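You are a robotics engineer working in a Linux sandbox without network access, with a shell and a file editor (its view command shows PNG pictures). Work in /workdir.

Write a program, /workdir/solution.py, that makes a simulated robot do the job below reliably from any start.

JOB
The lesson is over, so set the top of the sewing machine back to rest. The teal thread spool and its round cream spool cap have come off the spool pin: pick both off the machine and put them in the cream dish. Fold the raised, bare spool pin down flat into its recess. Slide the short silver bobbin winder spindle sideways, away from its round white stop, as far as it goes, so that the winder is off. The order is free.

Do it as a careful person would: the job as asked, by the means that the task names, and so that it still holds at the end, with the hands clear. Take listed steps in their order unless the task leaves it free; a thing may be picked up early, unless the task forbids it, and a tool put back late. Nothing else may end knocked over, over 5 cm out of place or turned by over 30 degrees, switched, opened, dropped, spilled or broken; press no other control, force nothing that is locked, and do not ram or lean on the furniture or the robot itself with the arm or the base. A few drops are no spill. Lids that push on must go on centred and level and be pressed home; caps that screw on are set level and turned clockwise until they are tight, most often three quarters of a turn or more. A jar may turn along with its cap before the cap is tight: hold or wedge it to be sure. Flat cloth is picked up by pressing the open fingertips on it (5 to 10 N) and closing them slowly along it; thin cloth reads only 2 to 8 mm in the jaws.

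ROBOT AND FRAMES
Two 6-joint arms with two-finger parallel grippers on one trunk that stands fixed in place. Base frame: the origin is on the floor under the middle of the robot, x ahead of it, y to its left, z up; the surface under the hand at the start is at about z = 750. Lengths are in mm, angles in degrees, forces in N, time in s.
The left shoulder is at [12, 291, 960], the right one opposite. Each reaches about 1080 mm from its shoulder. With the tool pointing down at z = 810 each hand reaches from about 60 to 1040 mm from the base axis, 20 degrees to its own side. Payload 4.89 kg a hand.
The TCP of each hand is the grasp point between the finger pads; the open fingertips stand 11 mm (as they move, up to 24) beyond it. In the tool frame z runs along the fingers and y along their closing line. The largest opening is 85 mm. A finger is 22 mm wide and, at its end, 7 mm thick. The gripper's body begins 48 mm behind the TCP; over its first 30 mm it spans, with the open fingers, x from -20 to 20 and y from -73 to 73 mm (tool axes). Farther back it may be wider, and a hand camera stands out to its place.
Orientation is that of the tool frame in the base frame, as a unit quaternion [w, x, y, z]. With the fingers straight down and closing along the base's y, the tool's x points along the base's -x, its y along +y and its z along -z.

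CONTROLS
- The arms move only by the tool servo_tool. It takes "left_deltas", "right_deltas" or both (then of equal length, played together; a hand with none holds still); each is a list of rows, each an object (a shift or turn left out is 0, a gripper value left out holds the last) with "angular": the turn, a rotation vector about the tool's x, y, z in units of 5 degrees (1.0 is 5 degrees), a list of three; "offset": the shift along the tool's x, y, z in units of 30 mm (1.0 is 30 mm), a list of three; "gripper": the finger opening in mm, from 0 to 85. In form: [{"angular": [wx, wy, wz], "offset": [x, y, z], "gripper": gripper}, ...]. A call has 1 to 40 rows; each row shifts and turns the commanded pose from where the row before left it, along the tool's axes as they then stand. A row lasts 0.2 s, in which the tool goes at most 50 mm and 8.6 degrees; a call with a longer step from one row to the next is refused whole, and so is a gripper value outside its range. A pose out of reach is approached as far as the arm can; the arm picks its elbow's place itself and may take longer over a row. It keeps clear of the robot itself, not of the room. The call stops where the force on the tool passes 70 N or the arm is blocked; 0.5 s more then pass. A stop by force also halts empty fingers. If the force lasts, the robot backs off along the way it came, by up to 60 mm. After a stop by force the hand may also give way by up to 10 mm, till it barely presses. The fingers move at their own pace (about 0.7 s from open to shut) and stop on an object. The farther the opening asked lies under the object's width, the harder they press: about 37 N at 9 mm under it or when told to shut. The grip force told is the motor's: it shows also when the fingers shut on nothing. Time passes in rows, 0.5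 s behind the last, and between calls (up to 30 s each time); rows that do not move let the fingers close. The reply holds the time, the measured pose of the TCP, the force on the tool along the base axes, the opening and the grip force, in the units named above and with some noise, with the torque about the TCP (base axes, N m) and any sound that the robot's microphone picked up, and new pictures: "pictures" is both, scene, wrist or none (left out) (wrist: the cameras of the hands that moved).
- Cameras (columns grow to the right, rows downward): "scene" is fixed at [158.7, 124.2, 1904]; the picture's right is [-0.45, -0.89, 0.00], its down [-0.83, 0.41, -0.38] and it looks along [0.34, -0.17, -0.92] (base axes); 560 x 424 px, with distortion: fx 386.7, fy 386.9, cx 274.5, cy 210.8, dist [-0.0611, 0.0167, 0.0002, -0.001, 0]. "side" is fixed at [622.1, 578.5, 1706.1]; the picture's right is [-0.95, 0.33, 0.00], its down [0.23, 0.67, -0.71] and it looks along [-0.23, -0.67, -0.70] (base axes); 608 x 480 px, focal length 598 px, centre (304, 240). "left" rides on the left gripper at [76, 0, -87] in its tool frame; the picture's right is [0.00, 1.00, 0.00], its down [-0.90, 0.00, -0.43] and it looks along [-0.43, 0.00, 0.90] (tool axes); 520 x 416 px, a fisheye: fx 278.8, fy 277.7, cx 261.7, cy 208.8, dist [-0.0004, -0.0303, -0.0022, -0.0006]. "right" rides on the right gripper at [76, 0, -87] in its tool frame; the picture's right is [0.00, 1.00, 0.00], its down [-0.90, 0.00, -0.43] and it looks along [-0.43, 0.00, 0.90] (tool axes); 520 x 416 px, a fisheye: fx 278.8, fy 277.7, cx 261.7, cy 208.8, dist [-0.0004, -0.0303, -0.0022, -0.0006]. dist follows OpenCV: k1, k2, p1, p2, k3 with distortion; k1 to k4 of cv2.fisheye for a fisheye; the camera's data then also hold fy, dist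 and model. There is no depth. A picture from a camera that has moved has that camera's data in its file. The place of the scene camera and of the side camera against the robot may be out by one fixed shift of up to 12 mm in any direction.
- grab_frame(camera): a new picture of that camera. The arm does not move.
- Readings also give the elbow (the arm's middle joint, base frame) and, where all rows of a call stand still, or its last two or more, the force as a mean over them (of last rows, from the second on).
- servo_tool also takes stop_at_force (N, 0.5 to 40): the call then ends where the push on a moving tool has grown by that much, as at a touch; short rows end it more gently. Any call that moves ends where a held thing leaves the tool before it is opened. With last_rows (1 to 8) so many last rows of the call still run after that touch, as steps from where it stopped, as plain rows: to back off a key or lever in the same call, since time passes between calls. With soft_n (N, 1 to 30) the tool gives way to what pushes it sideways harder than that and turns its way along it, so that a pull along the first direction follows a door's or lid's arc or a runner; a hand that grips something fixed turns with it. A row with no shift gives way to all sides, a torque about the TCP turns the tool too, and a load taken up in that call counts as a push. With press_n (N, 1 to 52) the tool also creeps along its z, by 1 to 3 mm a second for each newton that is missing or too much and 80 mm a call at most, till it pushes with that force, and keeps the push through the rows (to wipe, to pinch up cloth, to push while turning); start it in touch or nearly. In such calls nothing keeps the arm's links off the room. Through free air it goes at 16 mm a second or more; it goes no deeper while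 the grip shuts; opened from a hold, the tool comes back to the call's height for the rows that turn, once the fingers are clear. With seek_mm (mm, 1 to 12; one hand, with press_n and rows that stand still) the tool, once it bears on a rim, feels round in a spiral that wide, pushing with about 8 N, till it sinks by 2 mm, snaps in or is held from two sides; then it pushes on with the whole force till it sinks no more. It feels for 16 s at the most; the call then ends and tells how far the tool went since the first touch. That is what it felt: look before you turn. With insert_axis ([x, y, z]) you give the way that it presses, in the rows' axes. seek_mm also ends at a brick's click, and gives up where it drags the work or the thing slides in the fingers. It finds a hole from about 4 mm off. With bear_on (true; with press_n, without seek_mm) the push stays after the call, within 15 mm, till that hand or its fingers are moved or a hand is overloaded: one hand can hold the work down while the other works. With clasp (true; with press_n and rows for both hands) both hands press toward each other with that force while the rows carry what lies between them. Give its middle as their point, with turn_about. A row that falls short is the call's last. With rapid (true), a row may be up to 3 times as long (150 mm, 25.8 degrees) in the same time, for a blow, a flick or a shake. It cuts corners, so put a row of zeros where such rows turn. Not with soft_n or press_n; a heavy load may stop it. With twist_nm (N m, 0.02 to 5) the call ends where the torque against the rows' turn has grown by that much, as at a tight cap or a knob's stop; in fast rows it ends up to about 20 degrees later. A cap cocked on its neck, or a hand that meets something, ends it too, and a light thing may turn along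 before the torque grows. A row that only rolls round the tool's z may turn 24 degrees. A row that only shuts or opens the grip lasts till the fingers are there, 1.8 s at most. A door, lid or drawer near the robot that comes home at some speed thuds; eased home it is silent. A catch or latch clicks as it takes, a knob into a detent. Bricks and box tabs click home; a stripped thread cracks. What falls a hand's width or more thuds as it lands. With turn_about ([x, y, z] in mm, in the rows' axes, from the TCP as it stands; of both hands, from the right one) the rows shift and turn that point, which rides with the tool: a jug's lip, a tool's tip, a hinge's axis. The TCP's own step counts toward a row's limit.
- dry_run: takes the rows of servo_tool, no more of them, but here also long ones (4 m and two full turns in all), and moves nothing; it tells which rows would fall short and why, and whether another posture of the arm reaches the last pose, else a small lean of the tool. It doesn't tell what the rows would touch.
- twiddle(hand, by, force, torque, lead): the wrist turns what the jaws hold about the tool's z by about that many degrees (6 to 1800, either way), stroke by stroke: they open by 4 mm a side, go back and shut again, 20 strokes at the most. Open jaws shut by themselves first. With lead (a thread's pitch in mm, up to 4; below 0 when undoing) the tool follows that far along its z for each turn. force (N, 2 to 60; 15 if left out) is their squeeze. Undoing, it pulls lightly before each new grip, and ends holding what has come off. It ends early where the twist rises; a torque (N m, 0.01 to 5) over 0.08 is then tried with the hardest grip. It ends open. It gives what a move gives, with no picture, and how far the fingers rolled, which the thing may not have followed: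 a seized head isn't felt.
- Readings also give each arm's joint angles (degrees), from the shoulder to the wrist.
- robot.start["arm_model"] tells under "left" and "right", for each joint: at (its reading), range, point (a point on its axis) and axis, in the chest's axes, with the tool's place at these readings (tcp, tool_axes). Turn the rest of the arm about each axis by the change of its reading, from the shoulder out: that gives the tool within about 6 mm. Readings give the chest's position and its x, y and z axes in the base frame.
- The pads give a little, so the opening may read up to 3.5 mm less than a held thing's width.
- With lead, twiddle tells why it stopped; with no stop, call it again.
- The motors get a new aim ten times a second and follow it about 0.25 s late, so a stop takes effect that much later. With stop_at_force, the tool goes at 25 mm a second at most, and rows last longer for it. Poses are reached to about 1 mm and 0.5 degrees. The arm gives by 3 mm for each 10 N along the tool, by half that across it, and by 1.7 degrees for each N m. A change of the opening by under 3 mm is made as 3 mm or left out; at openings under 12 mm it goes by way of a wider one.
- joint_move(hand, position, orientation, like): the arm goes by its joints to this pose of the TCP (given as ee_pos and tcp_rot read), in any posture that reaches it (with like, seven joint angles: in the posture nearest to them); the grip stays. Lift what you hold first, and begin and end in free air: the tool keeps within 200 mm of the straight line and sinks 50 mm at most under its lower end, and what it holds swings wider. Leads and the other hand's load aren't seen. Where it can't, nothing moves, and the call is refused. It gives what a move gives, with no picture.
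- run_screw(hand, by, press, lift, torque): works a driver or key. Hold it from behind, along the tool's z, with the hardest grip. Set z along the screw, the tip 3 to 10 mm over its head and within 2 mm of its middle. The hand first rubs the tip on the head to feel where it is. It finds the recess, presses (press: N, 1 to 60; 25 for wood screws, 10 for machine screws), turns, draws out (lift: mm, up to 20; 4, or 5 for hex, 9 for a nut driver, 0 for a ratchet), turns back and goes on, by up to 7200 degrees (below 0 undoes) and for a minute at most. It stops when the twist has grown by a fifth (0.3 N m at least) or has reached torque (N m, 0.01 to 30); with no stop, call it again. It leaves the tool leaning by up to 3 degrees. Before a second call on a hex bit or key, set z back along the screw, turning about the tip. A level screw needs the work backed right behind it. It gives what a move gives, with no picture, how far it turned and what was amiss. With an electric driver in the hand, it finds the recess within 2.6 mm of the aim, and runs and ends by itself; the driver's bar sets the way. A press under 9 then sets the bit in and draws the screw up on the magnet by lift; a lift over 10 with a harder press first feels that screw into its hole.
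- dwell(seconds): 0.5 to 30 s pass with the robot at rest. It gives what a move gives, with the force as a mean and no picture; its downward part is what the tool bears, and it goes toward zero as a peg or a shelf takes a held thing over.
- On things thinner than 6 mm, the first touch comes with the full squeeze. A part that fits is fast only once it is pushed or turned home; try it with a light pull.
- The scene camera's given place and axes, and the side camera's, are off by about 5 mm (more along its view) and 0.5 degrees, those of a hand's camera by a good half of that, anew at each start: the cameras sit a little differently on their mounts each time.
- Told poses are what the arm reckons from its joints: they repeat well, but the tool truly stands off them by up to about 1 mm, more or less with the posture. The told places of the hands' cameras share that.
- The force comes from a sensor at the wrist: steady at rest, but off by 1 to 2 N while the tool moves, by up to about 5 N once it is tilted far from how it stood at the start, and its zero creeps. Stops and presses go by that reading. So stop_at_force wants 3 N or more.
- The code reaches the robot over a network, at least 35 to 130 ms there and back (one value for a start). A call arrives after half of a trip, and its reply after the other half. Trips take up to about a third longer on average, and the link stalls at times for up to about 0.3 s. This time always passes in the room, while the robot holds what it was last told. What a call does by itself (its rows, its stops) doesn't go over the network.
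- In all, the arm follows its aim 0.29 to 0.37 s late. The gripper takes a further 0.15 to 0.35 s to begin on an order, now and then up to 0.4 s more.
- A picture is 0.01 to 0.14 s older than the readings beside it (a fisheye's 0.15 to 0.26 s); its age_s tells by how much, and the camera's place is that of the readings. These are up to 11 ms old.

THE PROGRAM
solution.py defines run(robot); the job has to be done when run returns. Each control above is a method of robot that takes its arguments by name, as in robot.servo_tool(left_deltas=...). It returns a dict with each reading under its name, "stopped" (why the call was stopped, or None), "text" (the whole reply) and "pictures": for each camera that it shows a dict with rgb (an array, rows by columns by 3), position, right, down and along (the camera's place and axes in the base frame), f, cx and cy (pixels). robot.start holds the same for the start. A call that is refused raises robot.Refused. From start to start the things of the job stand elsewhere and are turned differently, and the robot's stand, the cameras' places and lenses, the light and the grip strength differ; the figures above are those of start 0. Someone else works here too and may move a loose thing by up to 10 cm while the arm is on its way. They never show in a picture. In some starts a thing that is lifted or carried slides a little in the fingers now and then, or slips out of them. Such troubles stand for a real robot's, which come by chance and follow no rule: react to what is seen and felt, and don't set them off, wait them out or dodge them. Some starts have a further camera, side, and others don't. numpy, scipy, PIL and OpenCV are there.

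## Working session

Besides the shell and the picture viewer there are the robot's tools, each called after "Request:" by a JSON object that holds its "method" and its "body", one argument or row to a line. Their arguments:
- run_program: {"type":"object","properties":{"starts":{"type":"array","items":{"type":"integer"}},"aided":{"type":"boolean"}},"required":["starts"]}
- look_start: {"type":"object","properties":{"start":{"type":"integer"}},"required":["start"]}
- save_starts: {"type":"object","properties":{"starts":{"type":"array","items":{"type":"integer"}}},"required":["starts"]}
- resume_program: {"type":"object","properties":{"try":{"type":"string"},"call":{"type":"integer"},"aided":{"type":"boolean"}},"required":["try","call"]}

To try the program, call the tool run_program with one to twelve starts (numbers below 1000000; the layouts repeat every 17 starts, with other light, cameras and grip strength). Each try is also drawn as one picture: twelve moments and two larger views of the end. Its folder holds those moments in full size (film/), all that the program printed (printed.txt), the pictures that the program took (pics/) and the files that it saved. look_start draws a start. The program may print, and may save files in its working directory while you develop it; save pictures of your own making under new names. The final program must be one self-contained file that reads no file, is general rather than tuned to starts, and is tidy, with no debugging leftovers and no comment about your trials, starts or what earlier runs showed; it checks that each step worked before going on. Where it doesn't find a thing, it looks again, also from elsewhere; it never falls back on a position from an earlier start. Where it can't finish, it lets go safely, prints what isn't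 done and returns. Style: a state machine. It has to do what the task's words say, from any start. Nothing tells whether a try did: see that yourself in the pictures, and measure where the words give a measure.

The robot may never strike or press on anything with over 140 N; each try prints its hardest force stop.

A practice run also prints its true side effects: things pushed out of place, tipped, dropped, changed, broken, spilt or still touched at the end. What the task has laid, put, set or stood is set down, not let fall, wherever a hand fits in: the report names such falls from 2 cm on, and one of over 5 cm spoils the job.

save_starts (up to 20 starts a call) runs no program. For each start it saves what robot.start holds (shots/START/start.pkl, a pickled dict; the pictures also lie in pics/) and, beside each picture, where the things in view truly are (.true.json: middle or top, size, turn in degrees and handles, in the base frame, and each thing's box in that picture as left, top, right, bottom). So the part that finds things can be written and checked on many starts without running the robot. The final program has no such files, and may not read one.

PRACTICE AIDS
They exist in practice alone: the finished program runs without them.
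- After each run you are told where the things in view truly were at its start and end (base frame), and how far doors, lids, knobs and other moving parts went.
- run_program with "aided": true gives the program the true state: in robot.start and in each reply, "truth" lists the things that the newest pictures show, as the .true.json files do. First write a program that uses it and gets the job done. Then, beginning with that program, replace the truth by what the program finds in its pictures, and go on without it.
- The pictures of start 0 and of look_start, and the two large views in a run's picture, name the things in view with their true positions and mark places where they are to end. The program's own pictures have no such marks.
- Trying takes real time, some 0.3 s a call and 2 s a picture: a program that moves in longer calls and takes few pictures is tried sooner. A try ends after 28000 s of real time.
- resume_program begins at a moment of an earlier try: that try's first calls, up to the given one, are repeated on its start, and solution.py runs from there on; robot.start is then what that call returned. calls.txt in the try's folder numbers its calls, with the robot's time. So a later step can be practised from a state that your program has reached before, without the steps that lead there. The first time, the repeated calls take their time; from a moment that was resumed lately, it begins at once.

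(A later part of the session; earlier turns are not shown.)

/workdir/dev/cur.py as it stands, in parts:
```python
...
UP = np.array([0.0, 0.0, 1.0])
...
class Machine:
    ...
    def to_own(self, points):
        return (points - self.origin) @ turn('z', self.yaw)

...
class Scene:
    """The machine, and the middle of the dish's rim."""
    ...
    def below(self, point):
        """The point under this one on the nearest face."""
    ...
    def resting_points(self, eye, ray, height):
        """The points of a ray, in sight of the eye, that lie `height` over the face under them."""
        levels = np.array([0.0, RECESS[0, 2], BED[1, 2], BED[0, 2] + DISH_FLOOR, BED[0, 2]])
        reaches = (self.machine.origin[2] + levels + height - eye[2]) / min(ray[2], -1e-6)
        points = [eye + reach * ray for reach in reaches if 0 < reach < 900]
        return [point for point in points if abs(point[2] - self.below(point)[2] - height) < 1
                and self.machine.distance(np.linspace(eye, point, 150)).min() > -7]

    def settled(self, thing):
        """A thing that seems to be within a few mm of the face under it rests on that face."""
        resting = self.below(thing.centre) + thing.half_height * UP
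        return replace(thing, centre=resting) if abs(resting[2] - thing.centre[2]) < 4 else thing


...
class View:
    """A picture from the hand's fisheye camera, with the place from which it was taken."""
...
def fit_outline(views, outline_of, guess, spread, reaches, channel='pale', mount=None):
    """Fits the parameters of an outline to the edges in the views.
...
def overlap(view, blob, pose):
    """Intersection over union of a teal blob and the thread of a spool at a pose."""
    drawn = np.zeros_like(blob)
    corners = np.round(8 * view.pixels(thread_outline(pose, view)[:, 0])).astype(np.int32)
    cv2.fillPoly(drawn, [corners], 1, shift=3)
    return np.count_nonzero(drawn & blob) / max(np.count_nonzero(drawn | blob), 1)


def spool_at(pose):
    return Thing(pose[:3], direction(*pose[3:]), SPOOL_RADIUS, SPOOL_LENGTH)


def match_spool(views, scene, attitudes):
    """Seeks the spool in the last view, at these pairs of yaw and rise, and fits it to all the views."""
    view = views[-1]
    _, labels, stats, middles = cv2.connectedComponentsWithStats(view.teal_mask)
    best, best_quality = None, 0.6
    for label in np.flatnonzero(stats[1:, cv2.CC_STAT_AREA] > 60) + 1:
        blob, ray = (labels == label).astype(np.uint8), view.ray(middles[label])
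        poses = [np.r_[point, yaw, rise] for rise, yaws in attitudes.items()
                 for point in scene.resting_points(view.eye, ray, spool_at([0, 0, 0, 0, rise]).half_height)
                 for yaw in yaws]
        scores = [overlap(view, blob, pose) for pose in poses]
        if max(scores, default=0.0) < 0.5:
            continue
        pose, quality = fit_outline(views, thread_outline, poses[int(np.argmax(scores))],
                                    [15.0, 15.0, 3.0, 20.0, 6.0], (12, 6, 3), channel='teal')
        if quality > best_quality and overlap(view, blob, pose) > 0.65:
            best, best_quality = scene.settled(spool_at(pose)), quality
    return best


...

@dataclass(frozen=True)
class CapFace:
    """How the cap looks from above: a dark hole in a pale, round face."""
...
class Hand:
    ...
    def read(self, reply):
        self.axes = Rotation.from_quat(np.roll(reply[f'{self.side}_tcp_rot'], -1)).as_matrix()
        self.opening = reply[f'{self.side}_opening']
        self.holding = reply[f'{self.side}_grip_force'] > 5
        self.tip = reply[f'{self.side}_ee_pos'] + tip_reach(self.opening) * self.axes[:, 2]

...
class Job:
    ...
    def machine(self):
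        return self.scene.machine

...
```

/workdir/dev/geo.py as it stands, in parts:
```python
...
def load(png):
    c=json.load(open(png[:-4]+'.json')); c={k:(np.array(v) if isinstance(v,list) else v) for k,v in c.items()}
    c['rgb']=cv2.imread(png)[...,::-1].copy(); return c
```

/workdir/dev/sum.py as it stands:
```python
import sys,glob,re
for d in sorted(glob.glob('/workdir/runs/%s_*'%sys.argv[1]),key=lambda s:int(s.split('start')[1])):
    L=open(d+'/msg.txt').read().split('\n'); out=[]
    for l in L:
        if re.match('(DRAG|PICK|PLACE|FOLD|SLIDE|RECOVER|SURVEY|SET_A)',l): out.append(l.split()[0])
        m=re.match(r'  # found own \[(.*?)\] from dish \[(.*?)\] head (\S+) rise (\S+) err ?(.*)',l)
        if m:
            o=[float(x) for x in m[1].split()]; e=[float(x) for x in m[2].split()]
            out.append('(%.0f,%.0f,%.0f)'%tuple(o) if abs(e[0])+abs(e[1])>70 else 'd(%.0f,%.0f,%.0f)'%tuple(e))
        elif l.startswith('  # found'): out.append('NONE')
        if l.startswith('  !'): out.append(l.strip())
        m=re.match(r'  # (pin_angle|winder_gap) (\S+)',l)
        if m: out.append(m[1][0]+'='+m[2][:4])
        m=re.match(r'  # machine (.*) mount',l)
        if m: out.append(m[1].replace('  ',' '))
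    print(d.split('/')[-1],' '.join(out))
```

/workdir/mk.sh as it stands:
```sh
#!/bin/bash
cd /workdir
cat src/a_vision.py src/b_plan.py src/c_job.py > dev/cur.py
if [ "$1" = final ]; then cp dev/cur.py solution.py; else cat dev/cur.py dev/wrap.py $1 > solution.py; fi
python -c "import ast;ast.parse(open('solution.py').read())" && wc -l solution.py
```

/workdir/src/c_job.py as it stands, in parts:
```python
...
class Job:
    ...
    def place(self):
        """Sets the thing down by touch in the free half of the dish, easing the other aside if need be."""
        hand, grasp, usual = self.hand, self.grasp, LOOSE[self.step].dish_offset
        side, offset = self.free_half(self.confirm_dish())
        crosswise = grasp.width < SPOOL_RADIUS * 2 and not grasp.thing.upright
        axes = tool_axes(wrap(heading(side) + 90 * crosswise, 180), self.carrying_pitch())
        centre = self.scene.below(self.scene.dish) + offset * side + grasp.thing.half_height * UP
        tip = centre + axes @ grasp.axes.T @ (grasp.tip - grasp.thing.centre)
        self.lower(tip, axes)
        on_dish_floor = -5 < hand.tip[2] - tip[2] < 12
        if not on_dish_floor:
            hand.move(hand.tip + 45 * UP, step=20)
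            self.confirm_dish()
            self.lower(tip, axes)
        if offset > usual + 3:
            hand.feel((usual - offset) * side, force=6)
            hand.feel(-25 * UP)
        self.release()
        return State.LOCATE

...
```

View /workdir/runs/025_start590685/film.png

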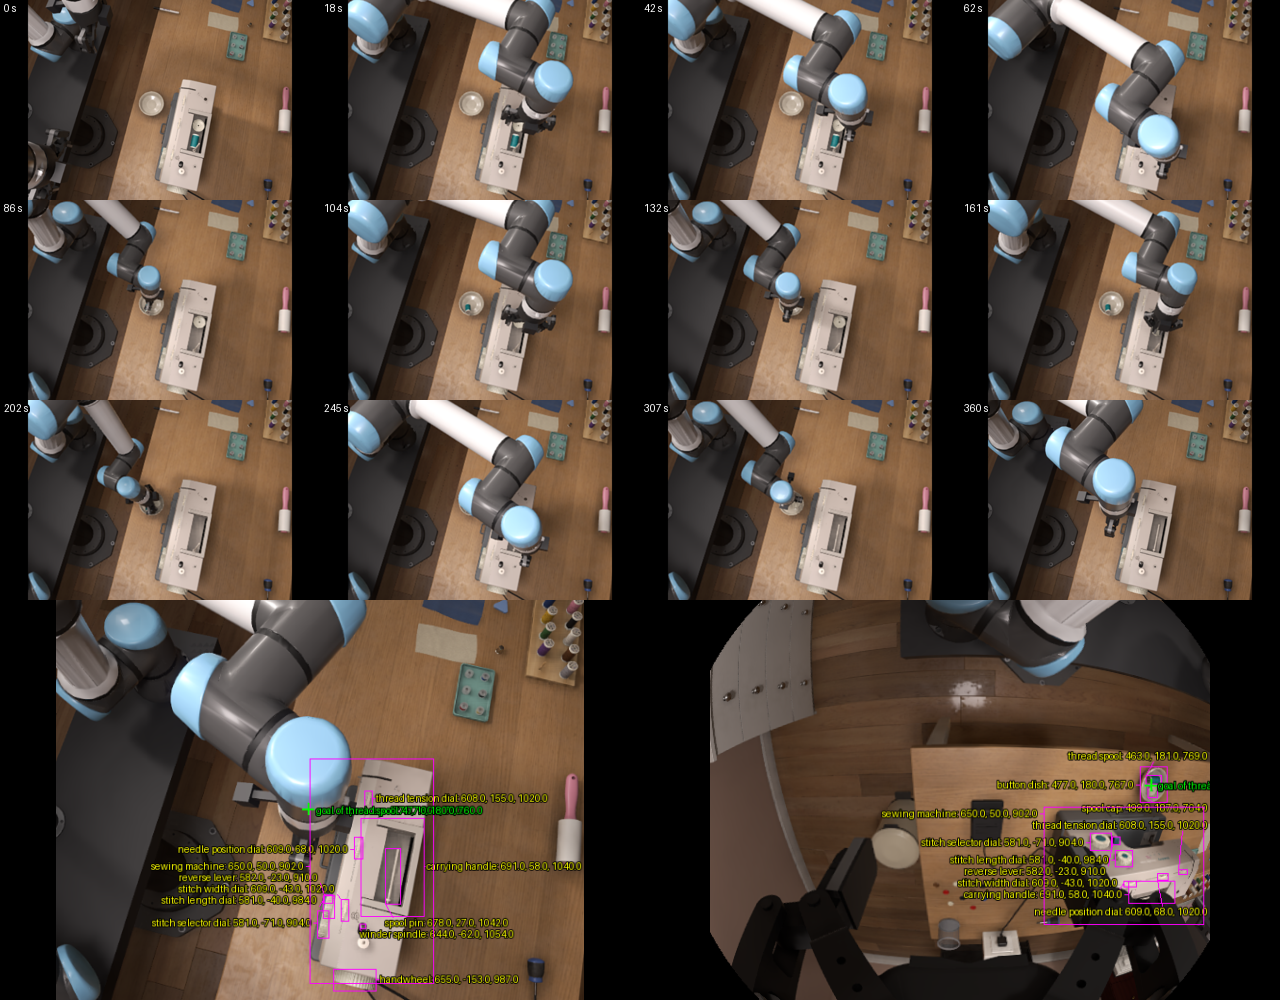

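```bash
cd /workdir; python - <<'EOF'
p='src/a_vision.py'; s=open(p).read()
old=s[s.index('def match_spool('):s.index('@dataclass(frozen=True)\nclass CapFace')]
new='''def match_spool(views, scene, yaws_by_rise):
    """Seeks the spool in the last view and fits it to all of them. Returns it and the fit's quality."""
    view = views[-1]
    _, labels, stats, middles = cv2.connectedComponentsWithStats(view.teal_mask)
    best, best_quality = None, 0.6
    for label in np.flatnonzero(stats[1:, cv2.CC_STAT_AREA] > 60) + 1:
        blob, ray = (labels == label).astype(np.uint8), view.ray(middles[label])
        poses = [np.r_[point, yaw, rise] for rise, yaws in yaws_by_rise.items()
                 for point in scene.resting_points(view.eye, ray, spool_at([0, 0, 0, 0, rise]).half_height)
                 for yaw in yaws]
        scores = [overlap(view, blob, pose) for pose in poses]
        if max(scores, default=0.0) < 0.5:
            continue
        pose, quality = fit_outline(views, thread_outline, poses[int(np.argmax(scores))],
                                    [15.0, 15.0, 3.0, 20.0, 6.0], (12, 6, 3), channel='teal')
        if quality > best_quality and overlap(view, blob, pose) > 0.65:
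            best, best_quality = scene.settled(spool_at(pose)), quality
    return best, best_quality


def find_spool(views, scene):
    """Takes the spool to lie or stand on a face, unless a leaning one fits clearly better."""
    resting, resting_quality = match_spool(views, scene, {0: range(0, 180, 15), 90: [0]})
    leaning, leaning_quality = match_spool(views, scene, dict.fromkeys((20, 35, 50), range(0, 360, 15)))
    return leaning if leaning_quality > resting_quality + 0.15 else resting


'''
s=s.replace(old,new); open(p,'w').write(s)
EOF
cat src/a_vision.py src/b_plan.py src/c_job.py > dev/cur.py
cat > dev/t22.py <<'EOF'
# resting against leaning fits over all logged pictures
import pickle,glob,sys,numpy as np
sys.path.insert(0,'dev')
from cur import *
from multiprocessing import Pool
np.set_printoptions(precision=1,suppress=True,linewidth=200)
def one(f):
    out=[]; prev=None
    for i,e in enumerate(pickle.load(open(f,'rb'))):
        if len(e)<8: return out
        st,p,tr,names,op,m,dish,mount=e
        if m is None or dish is None or st not in('locate','place'): prev=None; continue
        sc=Scene(Machine(np.array(m[0]),m[1]),dish); v=View(p,op,mount)
        for vs in [[v]]+([[prev,v]] if prev is not None and st=='locate' and np.linalg.norm(prev.eye-v.eye)<130 else []):
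            r,rq=match_spool(vs,sc,{0:range(0,180,15),90:[0]}); l,lq=match_spool(vs,sc,dict.fromkeys((20,35,50),range(0,360,15)))
            d=lambda t: t and (sc.machine.to_own(t.centre),round(float(t.axis[2]),2),bool(t.leaning))
            out.append((f[5:-8],i,len(vs),st,d(r),round(float(rq),2),d(l),round(float(lq),2)))
        prev=v if st=='locate' else None
    return out
if __name__=='__main__':
    fs=sorted(f for a in sys.argv[1:] for f in glob.glob('runs/%s_*/log.pkl'%a))
    R=[r for o in Pool().map(one,fs,1) for r in o]; pickle.dump(R,open('dev/t22.pkl','wb'))
    print(len(R),'fits; resting found',sum(r[4] is not None for r in R))
    for r in R:
        if r[7]>r[5]+0.05 or (r[4] and r[4][2]) or r[0].startswith('025') and (r[4] or r[6]): print(*r)
EOF
nproc; time OMP_NUM_THREADS=1 python dev/t22.py 017 018 019 020 021 022 025
```

```text
2
1419 fits; resting found 924
025_start590685 6 1 locate None 0.6 (array([-209.7,  162.9, -263.1]), 0.58, True) 0.93
025_start590685 7 1 locate (array([-209.4,  164.9, -274.5]), -0.1, False) 0.7 (array([-209.3,  162.3, -267.9]), 0.53, True) 0.97
025_start590685 7 2 locate (array([-208.7,  163.5, -274.5]), -0.21, False) 0.65 (array([-209.9,  162.5, -262.9]), 0.59, True) 0.91
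025_start590685 13 1 place None 0.6 (array([-210.7,  162.4, -262.7]), 0.6, True) 1.0
025_start590685 14 1 locate None 0.6 (array([-209.6,  163.7, -263. ]), 0.58, True) 0.95
025_start590685 15 1 locate (array([-209.9,  164. , -274.5]), -0.16, False) 0.65 (array([-210. ,  163.1, -262.5]), 0.61, True) 1.0
025_start590685 15 2 locate None 0.6 (array([-210. ,  163.3, -262.6]), 0.61, True) 0.96
025_start590685 20 1 locate None 0.6 (array([-209.4,  164.5, -262.9]), 0.59, True) 0.9
025_start590685 21 1 locate (array([-209.5,  165.5, -274.5]), -0.08, False) 0.62 (array([-209.2,  162.9, -263.5]), 0.54, True) 0.97
025_start590685 21 2 locate None 0.6 (array([-210.2,  163.5, -262.6]), 0.6, True) 0.94
025_start590685 25 1 locate (array([-214.6,  194. , -274.5]), -0.02, False) 1.0 (array([-215.5,  196. , -268. ]), 0.29, True) 0.82
025_start590685 26 1 locate (array([-214.5,  194.5, -274.5]), 0.03, False) 0.97 (array([-215.4,  192.4, -267.2]), 0.34, True) 0.72
025_start590685 26 2 locate (array([-214.4,  194.3, -274.5]), 0.01, False) 1.0 (array([-214.6,  193.8, -274.5]), 0.05, False) 1.0
025_start590685 27 1 locate (array([-214.6,  193.9, -274.5]), -0.01, False) 1.0 (array([-215.1,  195.6, -267.9]), 0.3, True) 0.75
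025_start590685 27 2 locate (array([-214.4,  194.2, -274.5]), 0.01, False) 1.0 (array([-214.5,  194.6, -274.5]), 0.05, False) 0.97
025_start590685 28 1 locate (array([-214.4,  194.1, -274.5]), 0.01, False) 1.0 (array([-215.2,  192.2, -270.8]), 0.36, True) 0.65
025_start590685 28 2 locate (array([-214.4,  194.1, -274.5]), 0.01, False) 1.0 (array([-214.5,  193.8, -274.5]), 0.03, False) 1.0
real	1m12.472s
user	2m19.470s
sys	0m1.372s
```

```bash
cd /workdir; python - <<'EOF'
p='src/c_job.py'; s=open(p).read()
s=s.replace('''        centre = self.scene.below(self.scene.dish) + offset * side + grasp.thing.half_height * UP
''','''        height = grasp.thing.radius if grasp.thing.leaning else grasp.thing.half_height
        centre = self.scene.below(self.scene.dish) + offset * side + height * UP
''')
open(p,'w').write(s)
EOF
./mk.sh
```

```text
1184 solution.py
```

Request:
{"method": "resume_program", "body": {
  "try": "024_start590685",
  "call": 55
}}

```text
start 590685: the program ran to its end; ended at 342 s after 159 calls; force stops 0; side effects: spool teal was dropped, not set down; thread spool was let fall 9 cm into its place; picture: runs/026_start590685/film.png
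truly, at the start (base frame, mm): spool cap middle [678.0, 79.0, 1025.0], turned 90.0 degrees; button dish middle [477.0, 179.0, 767.0], turned 77.0 degrees; thread spool middle [676.0, 21.0, 1031.0], turned 180.0 degrees; spool pin middle [678.0, -5.0, 1080.0], turned to 80.0 degrees (shut 0.0, open 80.0); thread tension dial middle [608.0, 155.0, 1020.0], turned to 41.1 degrees (shut 0.0, open 110.0); winder spindle middle [644.0, -69.0, 1054.0], turned to 0.0 degrees (shut 0.0, open 360.0); needle position dial middle [608.0, 68.0, 1020.0], turned to 24.0 degrees (shut 0.0, open 48.0); stitch width dial middle [609.0, -42.0, 1020.0], turned to -0.0 degrees (shut 0.0, open 88.0); stitch length dial middle [581.0, -40.0, 984.0], turned to 100.0 degrees (shut 0.0, open 200.0)
truly, at the end (base frame, mm): spool cap middle [498.0, 181.0, 764.0], turned 85.0 degrees; button dish middle [477.0, 180.0, 767.0], turned 77.0 degrees; thread spool middle [464.0, 180.0, 770.0], turned 1.0 degrees; spool pin middle [678.0, 27.0, 1042.0], turned to -0.0 degrees (shut 0.0, open 80.0); bobbin winder middle [644.0, -62.0, 1045.0], slid to 0.0 (shut 0.0, open 7.0); needle position dial middle [609.0, 68.0, 1020.0], turned to 24.0 degrees (shut 0.0, open 48.0); winder spindle middle [644.0, -62.0, 1054.0], turned to 1.6 degrees (shut 0.0, open 360.0); stitch width dial middle [609.0, -43.0, 1020.0], turned to -0.0 degrees (shut 0.0, open 88.0); thread tension dial middle [608.0, 155.0, 1020.0], turned to 41.1 degrees (shut 0.0, open 110.0); carrying handle middle [691.0, 58.0, 1040.0], turned to -0.0 degrees (shut 0.0, open 90.0); stitch length dial middle [581.0, -40.0, 984.0], turned to 100.0 degrees (shut 0.0, open 200.0); thread take-up lever middle [591.0, 201.0, 1022.0],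 slid to 0.2 (shut 0.0, open 34.0); reverse lever middle [582.0, -23.0, 910.0], slid to -0.0 (shut 0.0, open 20.0); handwheel middle [655.0, -153.0, 987.0], turned to 0.0 degrees (shut 0.0, open 360.0); stitch selector dial middle [581.0, -71.0, 904.0], turned to 60.0 degrees (shut 0.0, open 180.0); sewing machine middle [650.0, 50.0, 902.0], turned -90.0 degrees
truly, parts that move: spool pin turns from 0 (shut) to 80 (open) degrees: 80 at the start, -0 to 80 on the way, -0 at the end; thread tension dial turns from 0 (shut) to 110 (open) degrees: 41.1 at the start, 41.1 to 41.1 on the way, 41.1 at the end; winder spindle turns from 0 (shut) to 360 (open) degrees: 0 at the start, 0 to 1.7 on the way, 1.6 at the end; needle position dial turns from 0 (shut) to 48 (open) degrees: 24 at the start, 24 to 24 on the way, 24 at the end; stitch width dial turns from 0 (shut) to 88 (open) degrees: -0 at the start, -0 to -0 on the way, -0 at the end; stitch length dial turns from 0 (shut) to 200 (open) degrees: 100 at the start, 100 to 100 on the way, 100 at the end; bobbin cover slides from 0 (shut) to 32 (open) mm: 0 at the start, 0 to 0 on the way, 0 at the end; presser foot slides from 0 (shut) to 9 (open) mm: 8 at the start, 8 to 8 on the way, 8 at the end
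All done.
```

```bash
cd /workdir; python dev/sum.py 026; sed -n '/^PICK/,/^CHOOSE/p' runs/026_start590685/msg.txt | head -40; ./mk.sh final; cp solution.py final_candidate_2.py; md5sum solution.py; awk 'length>120' solution.py | wc -l; grep -n -i 'open(\|pickle\|truth\|debug' solution.py; python -c "
import random
random.seed(5)
used={*range(21),25,27,29,37,44,46,101,640,913,2345,4242,7003,8642,15873,31416,32476,51001,57952,77777,123456,260001,277639,284754,399612,500123,518925,590685,694145,723210,726599,769418,824490,826599,864682,886105,936420,937708,999001}
L=list(range(17)); random.shuffle(L)
s=[17*random.randrange(100,58000)+l for l in L]; assert not used&set(s); print(s)"
```

```text
026_start590685 SURVEY [ 678.4 -10.4 1044.4] 0.25 d(-8,-29,-2) PICK PLACE d(-13,-0,-14) (1,103,-20) DRAG (-0,73,-20) PICK PLACE d(22,0,-20) p=None FOLD p=-1.5 w=7.75 SLIDE w=1.5 d(-13,-0,-14) d(21,0,-20) p=-0.6 w=1.5
PICK ['spool'] t=136 call 33
      c34 n1 - own [-199.7  208.2 -159.8] F [ 0.1 -0.4 -0.2] open 33.1 gf 0 
      c35 n10 - own [-224.7  212.3 -167.4] F [ 1.1 -0.6 -1.6] open 33.1 gf 0 
      c36 n4 - own [-215.6  178.4 -244. ] F [ 0.9 -0.1 -1.2] open 33.1 gf 0 
      c37 n13 3.0 own [-212.3  168.5 -265.8] F [ 0.8  0.6 -1.4] open 33.1 gf 0 
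      c38 n1 - own [-212.3  168.2 -266.5] F [ 0.7  0.5 -1.4] open 24.8 gf 34 
      c39 n3 - own [-212.2  168.4 -239. ] F [ 0.6 -0.1 -1.6] open 24.8 gf 35 
      c40 n6 - own [-226.2  212.9 -139.4] F [ 0.9 -0.3 -1.9] open 24.8 gf 34 
CARRY ['spool'] t=152 call 40
      c41 n10 - own [-202.   191.4 -107.2] F [-0.6  0.4 -0.2] open 24.8 gf 34 
      c42 n1 - own [-201.9  191.5 -107. ] F [-0.6  0.5 -0.2] open 24.8 gf 34 
      pic 8
PLACE ['spool'] t=155 call 43
      c44 n3 - own [-201.   190.8 -215.5] F [0.  0.9 1.3] open 24.4 gf 32 
      c45 n1 - own [-201.2  190.8 -215.5] F [0.  0.5 1.1] open 24.4 gf 33 
      pic 9
      c47 n12 - own [-213.6  199.1 -215.7] F [0.6 0.3 0. ] open 24.4 gf 33 
      c48 n1 - own [-214.1  198.8 -239.5] F [-0.5  0.6  0.2] open 24.4 gf 32 
      c49 n39 3.0 own [-214.6  198.6 -272.3] F [ 0.1 -0.3  1.1] open 24.4 gf 32 stopped in row 25 : FORCE; the commanded pose now lies on the row's line, as far along as the tool got
      c50 n1 - own [-214.7  198.5 -271.8] F [-0.4  0.   0.3] open 31.3 gf 0 
      c51 n5 - own [-215.9  198.4 -192. ] F [0.2 0.3 0.2] open 31.3 gf 0 
LOCATE ['spool'] t=172 call 51
      c52 n12 - own [-204.6  153.2 -151.9] F [ 0.5  1.  -0.4] open 31.3 gf 0 
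      c53 n1 - own [-204.7  153.2 -138.9] F [ 0.7  0.9 -0.5] open 84.9 gf 0 
      c54 n1 - own [-204.7  153.2 -138.9] F [ 0.4  0.7 -0.5] open 84.9 gf 0 
      pic 10
      c56 n3 - own [-204.2  236.9 -154.5] F [ 0.4 -0.3 -0.1] open 84.9 gf 0 
      c57 n1 - own [-204.2  236.9 -154.5] F [-0.1 -0.4 -0.3] open 84.9 gf 0 
      pic 11
  # found own [-214.2  192.  -274.5] from dish [-12.7  -0.2 -14.1] head 90 rise 0.00 err 
CHOOSE ['cap'] t=181 call 58
PICK ['cap'] t=216 call 79
      c80 n1 - own [ 30.  118.8 105.5] F [ 0.4 -0.3 -1. ] open 53.1 gf 0 
      c81 n3 - own [-37.8  73.7  80.4] F [ 1.3  0.2 -1.3] open 53.1 gf 0 
      c82 n4 - own [-8.5 72.   1.5] F [ 0.8  0.6 -0.8] open 53.1 gf 0 
      c83 n13 3.0 own [ -0.3  73.7 -22.9] F [ 0.8  0.2 -0.1] open 53.1 gf 0 
      c84 n1 - own [  0.8  73.6 -23. ] F [0.8 0.8 2.9] open 42.8 gf 23 
      c85 n3 - own [ 0.5 73.6  3.7] F [ 0.6  0.4 -1.4] open 42.8 gf 22 
      c86 n6 - own [-36.8  73.9 106.3] F [ 0.3  0.1 -1.4] open 42.8 gf 23 
CARRY ['cap'] t=231 call 86
1130 solution.py
1c85649068fbc191bceff04bc0c91f9a  solution.py
0
[969252, 276405, 425905, 607501, 115295, 641130, 279485, 16306, 816313, 243151, 456432, 313082, 204557, 968148, 854806, 435585, 179511]
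```

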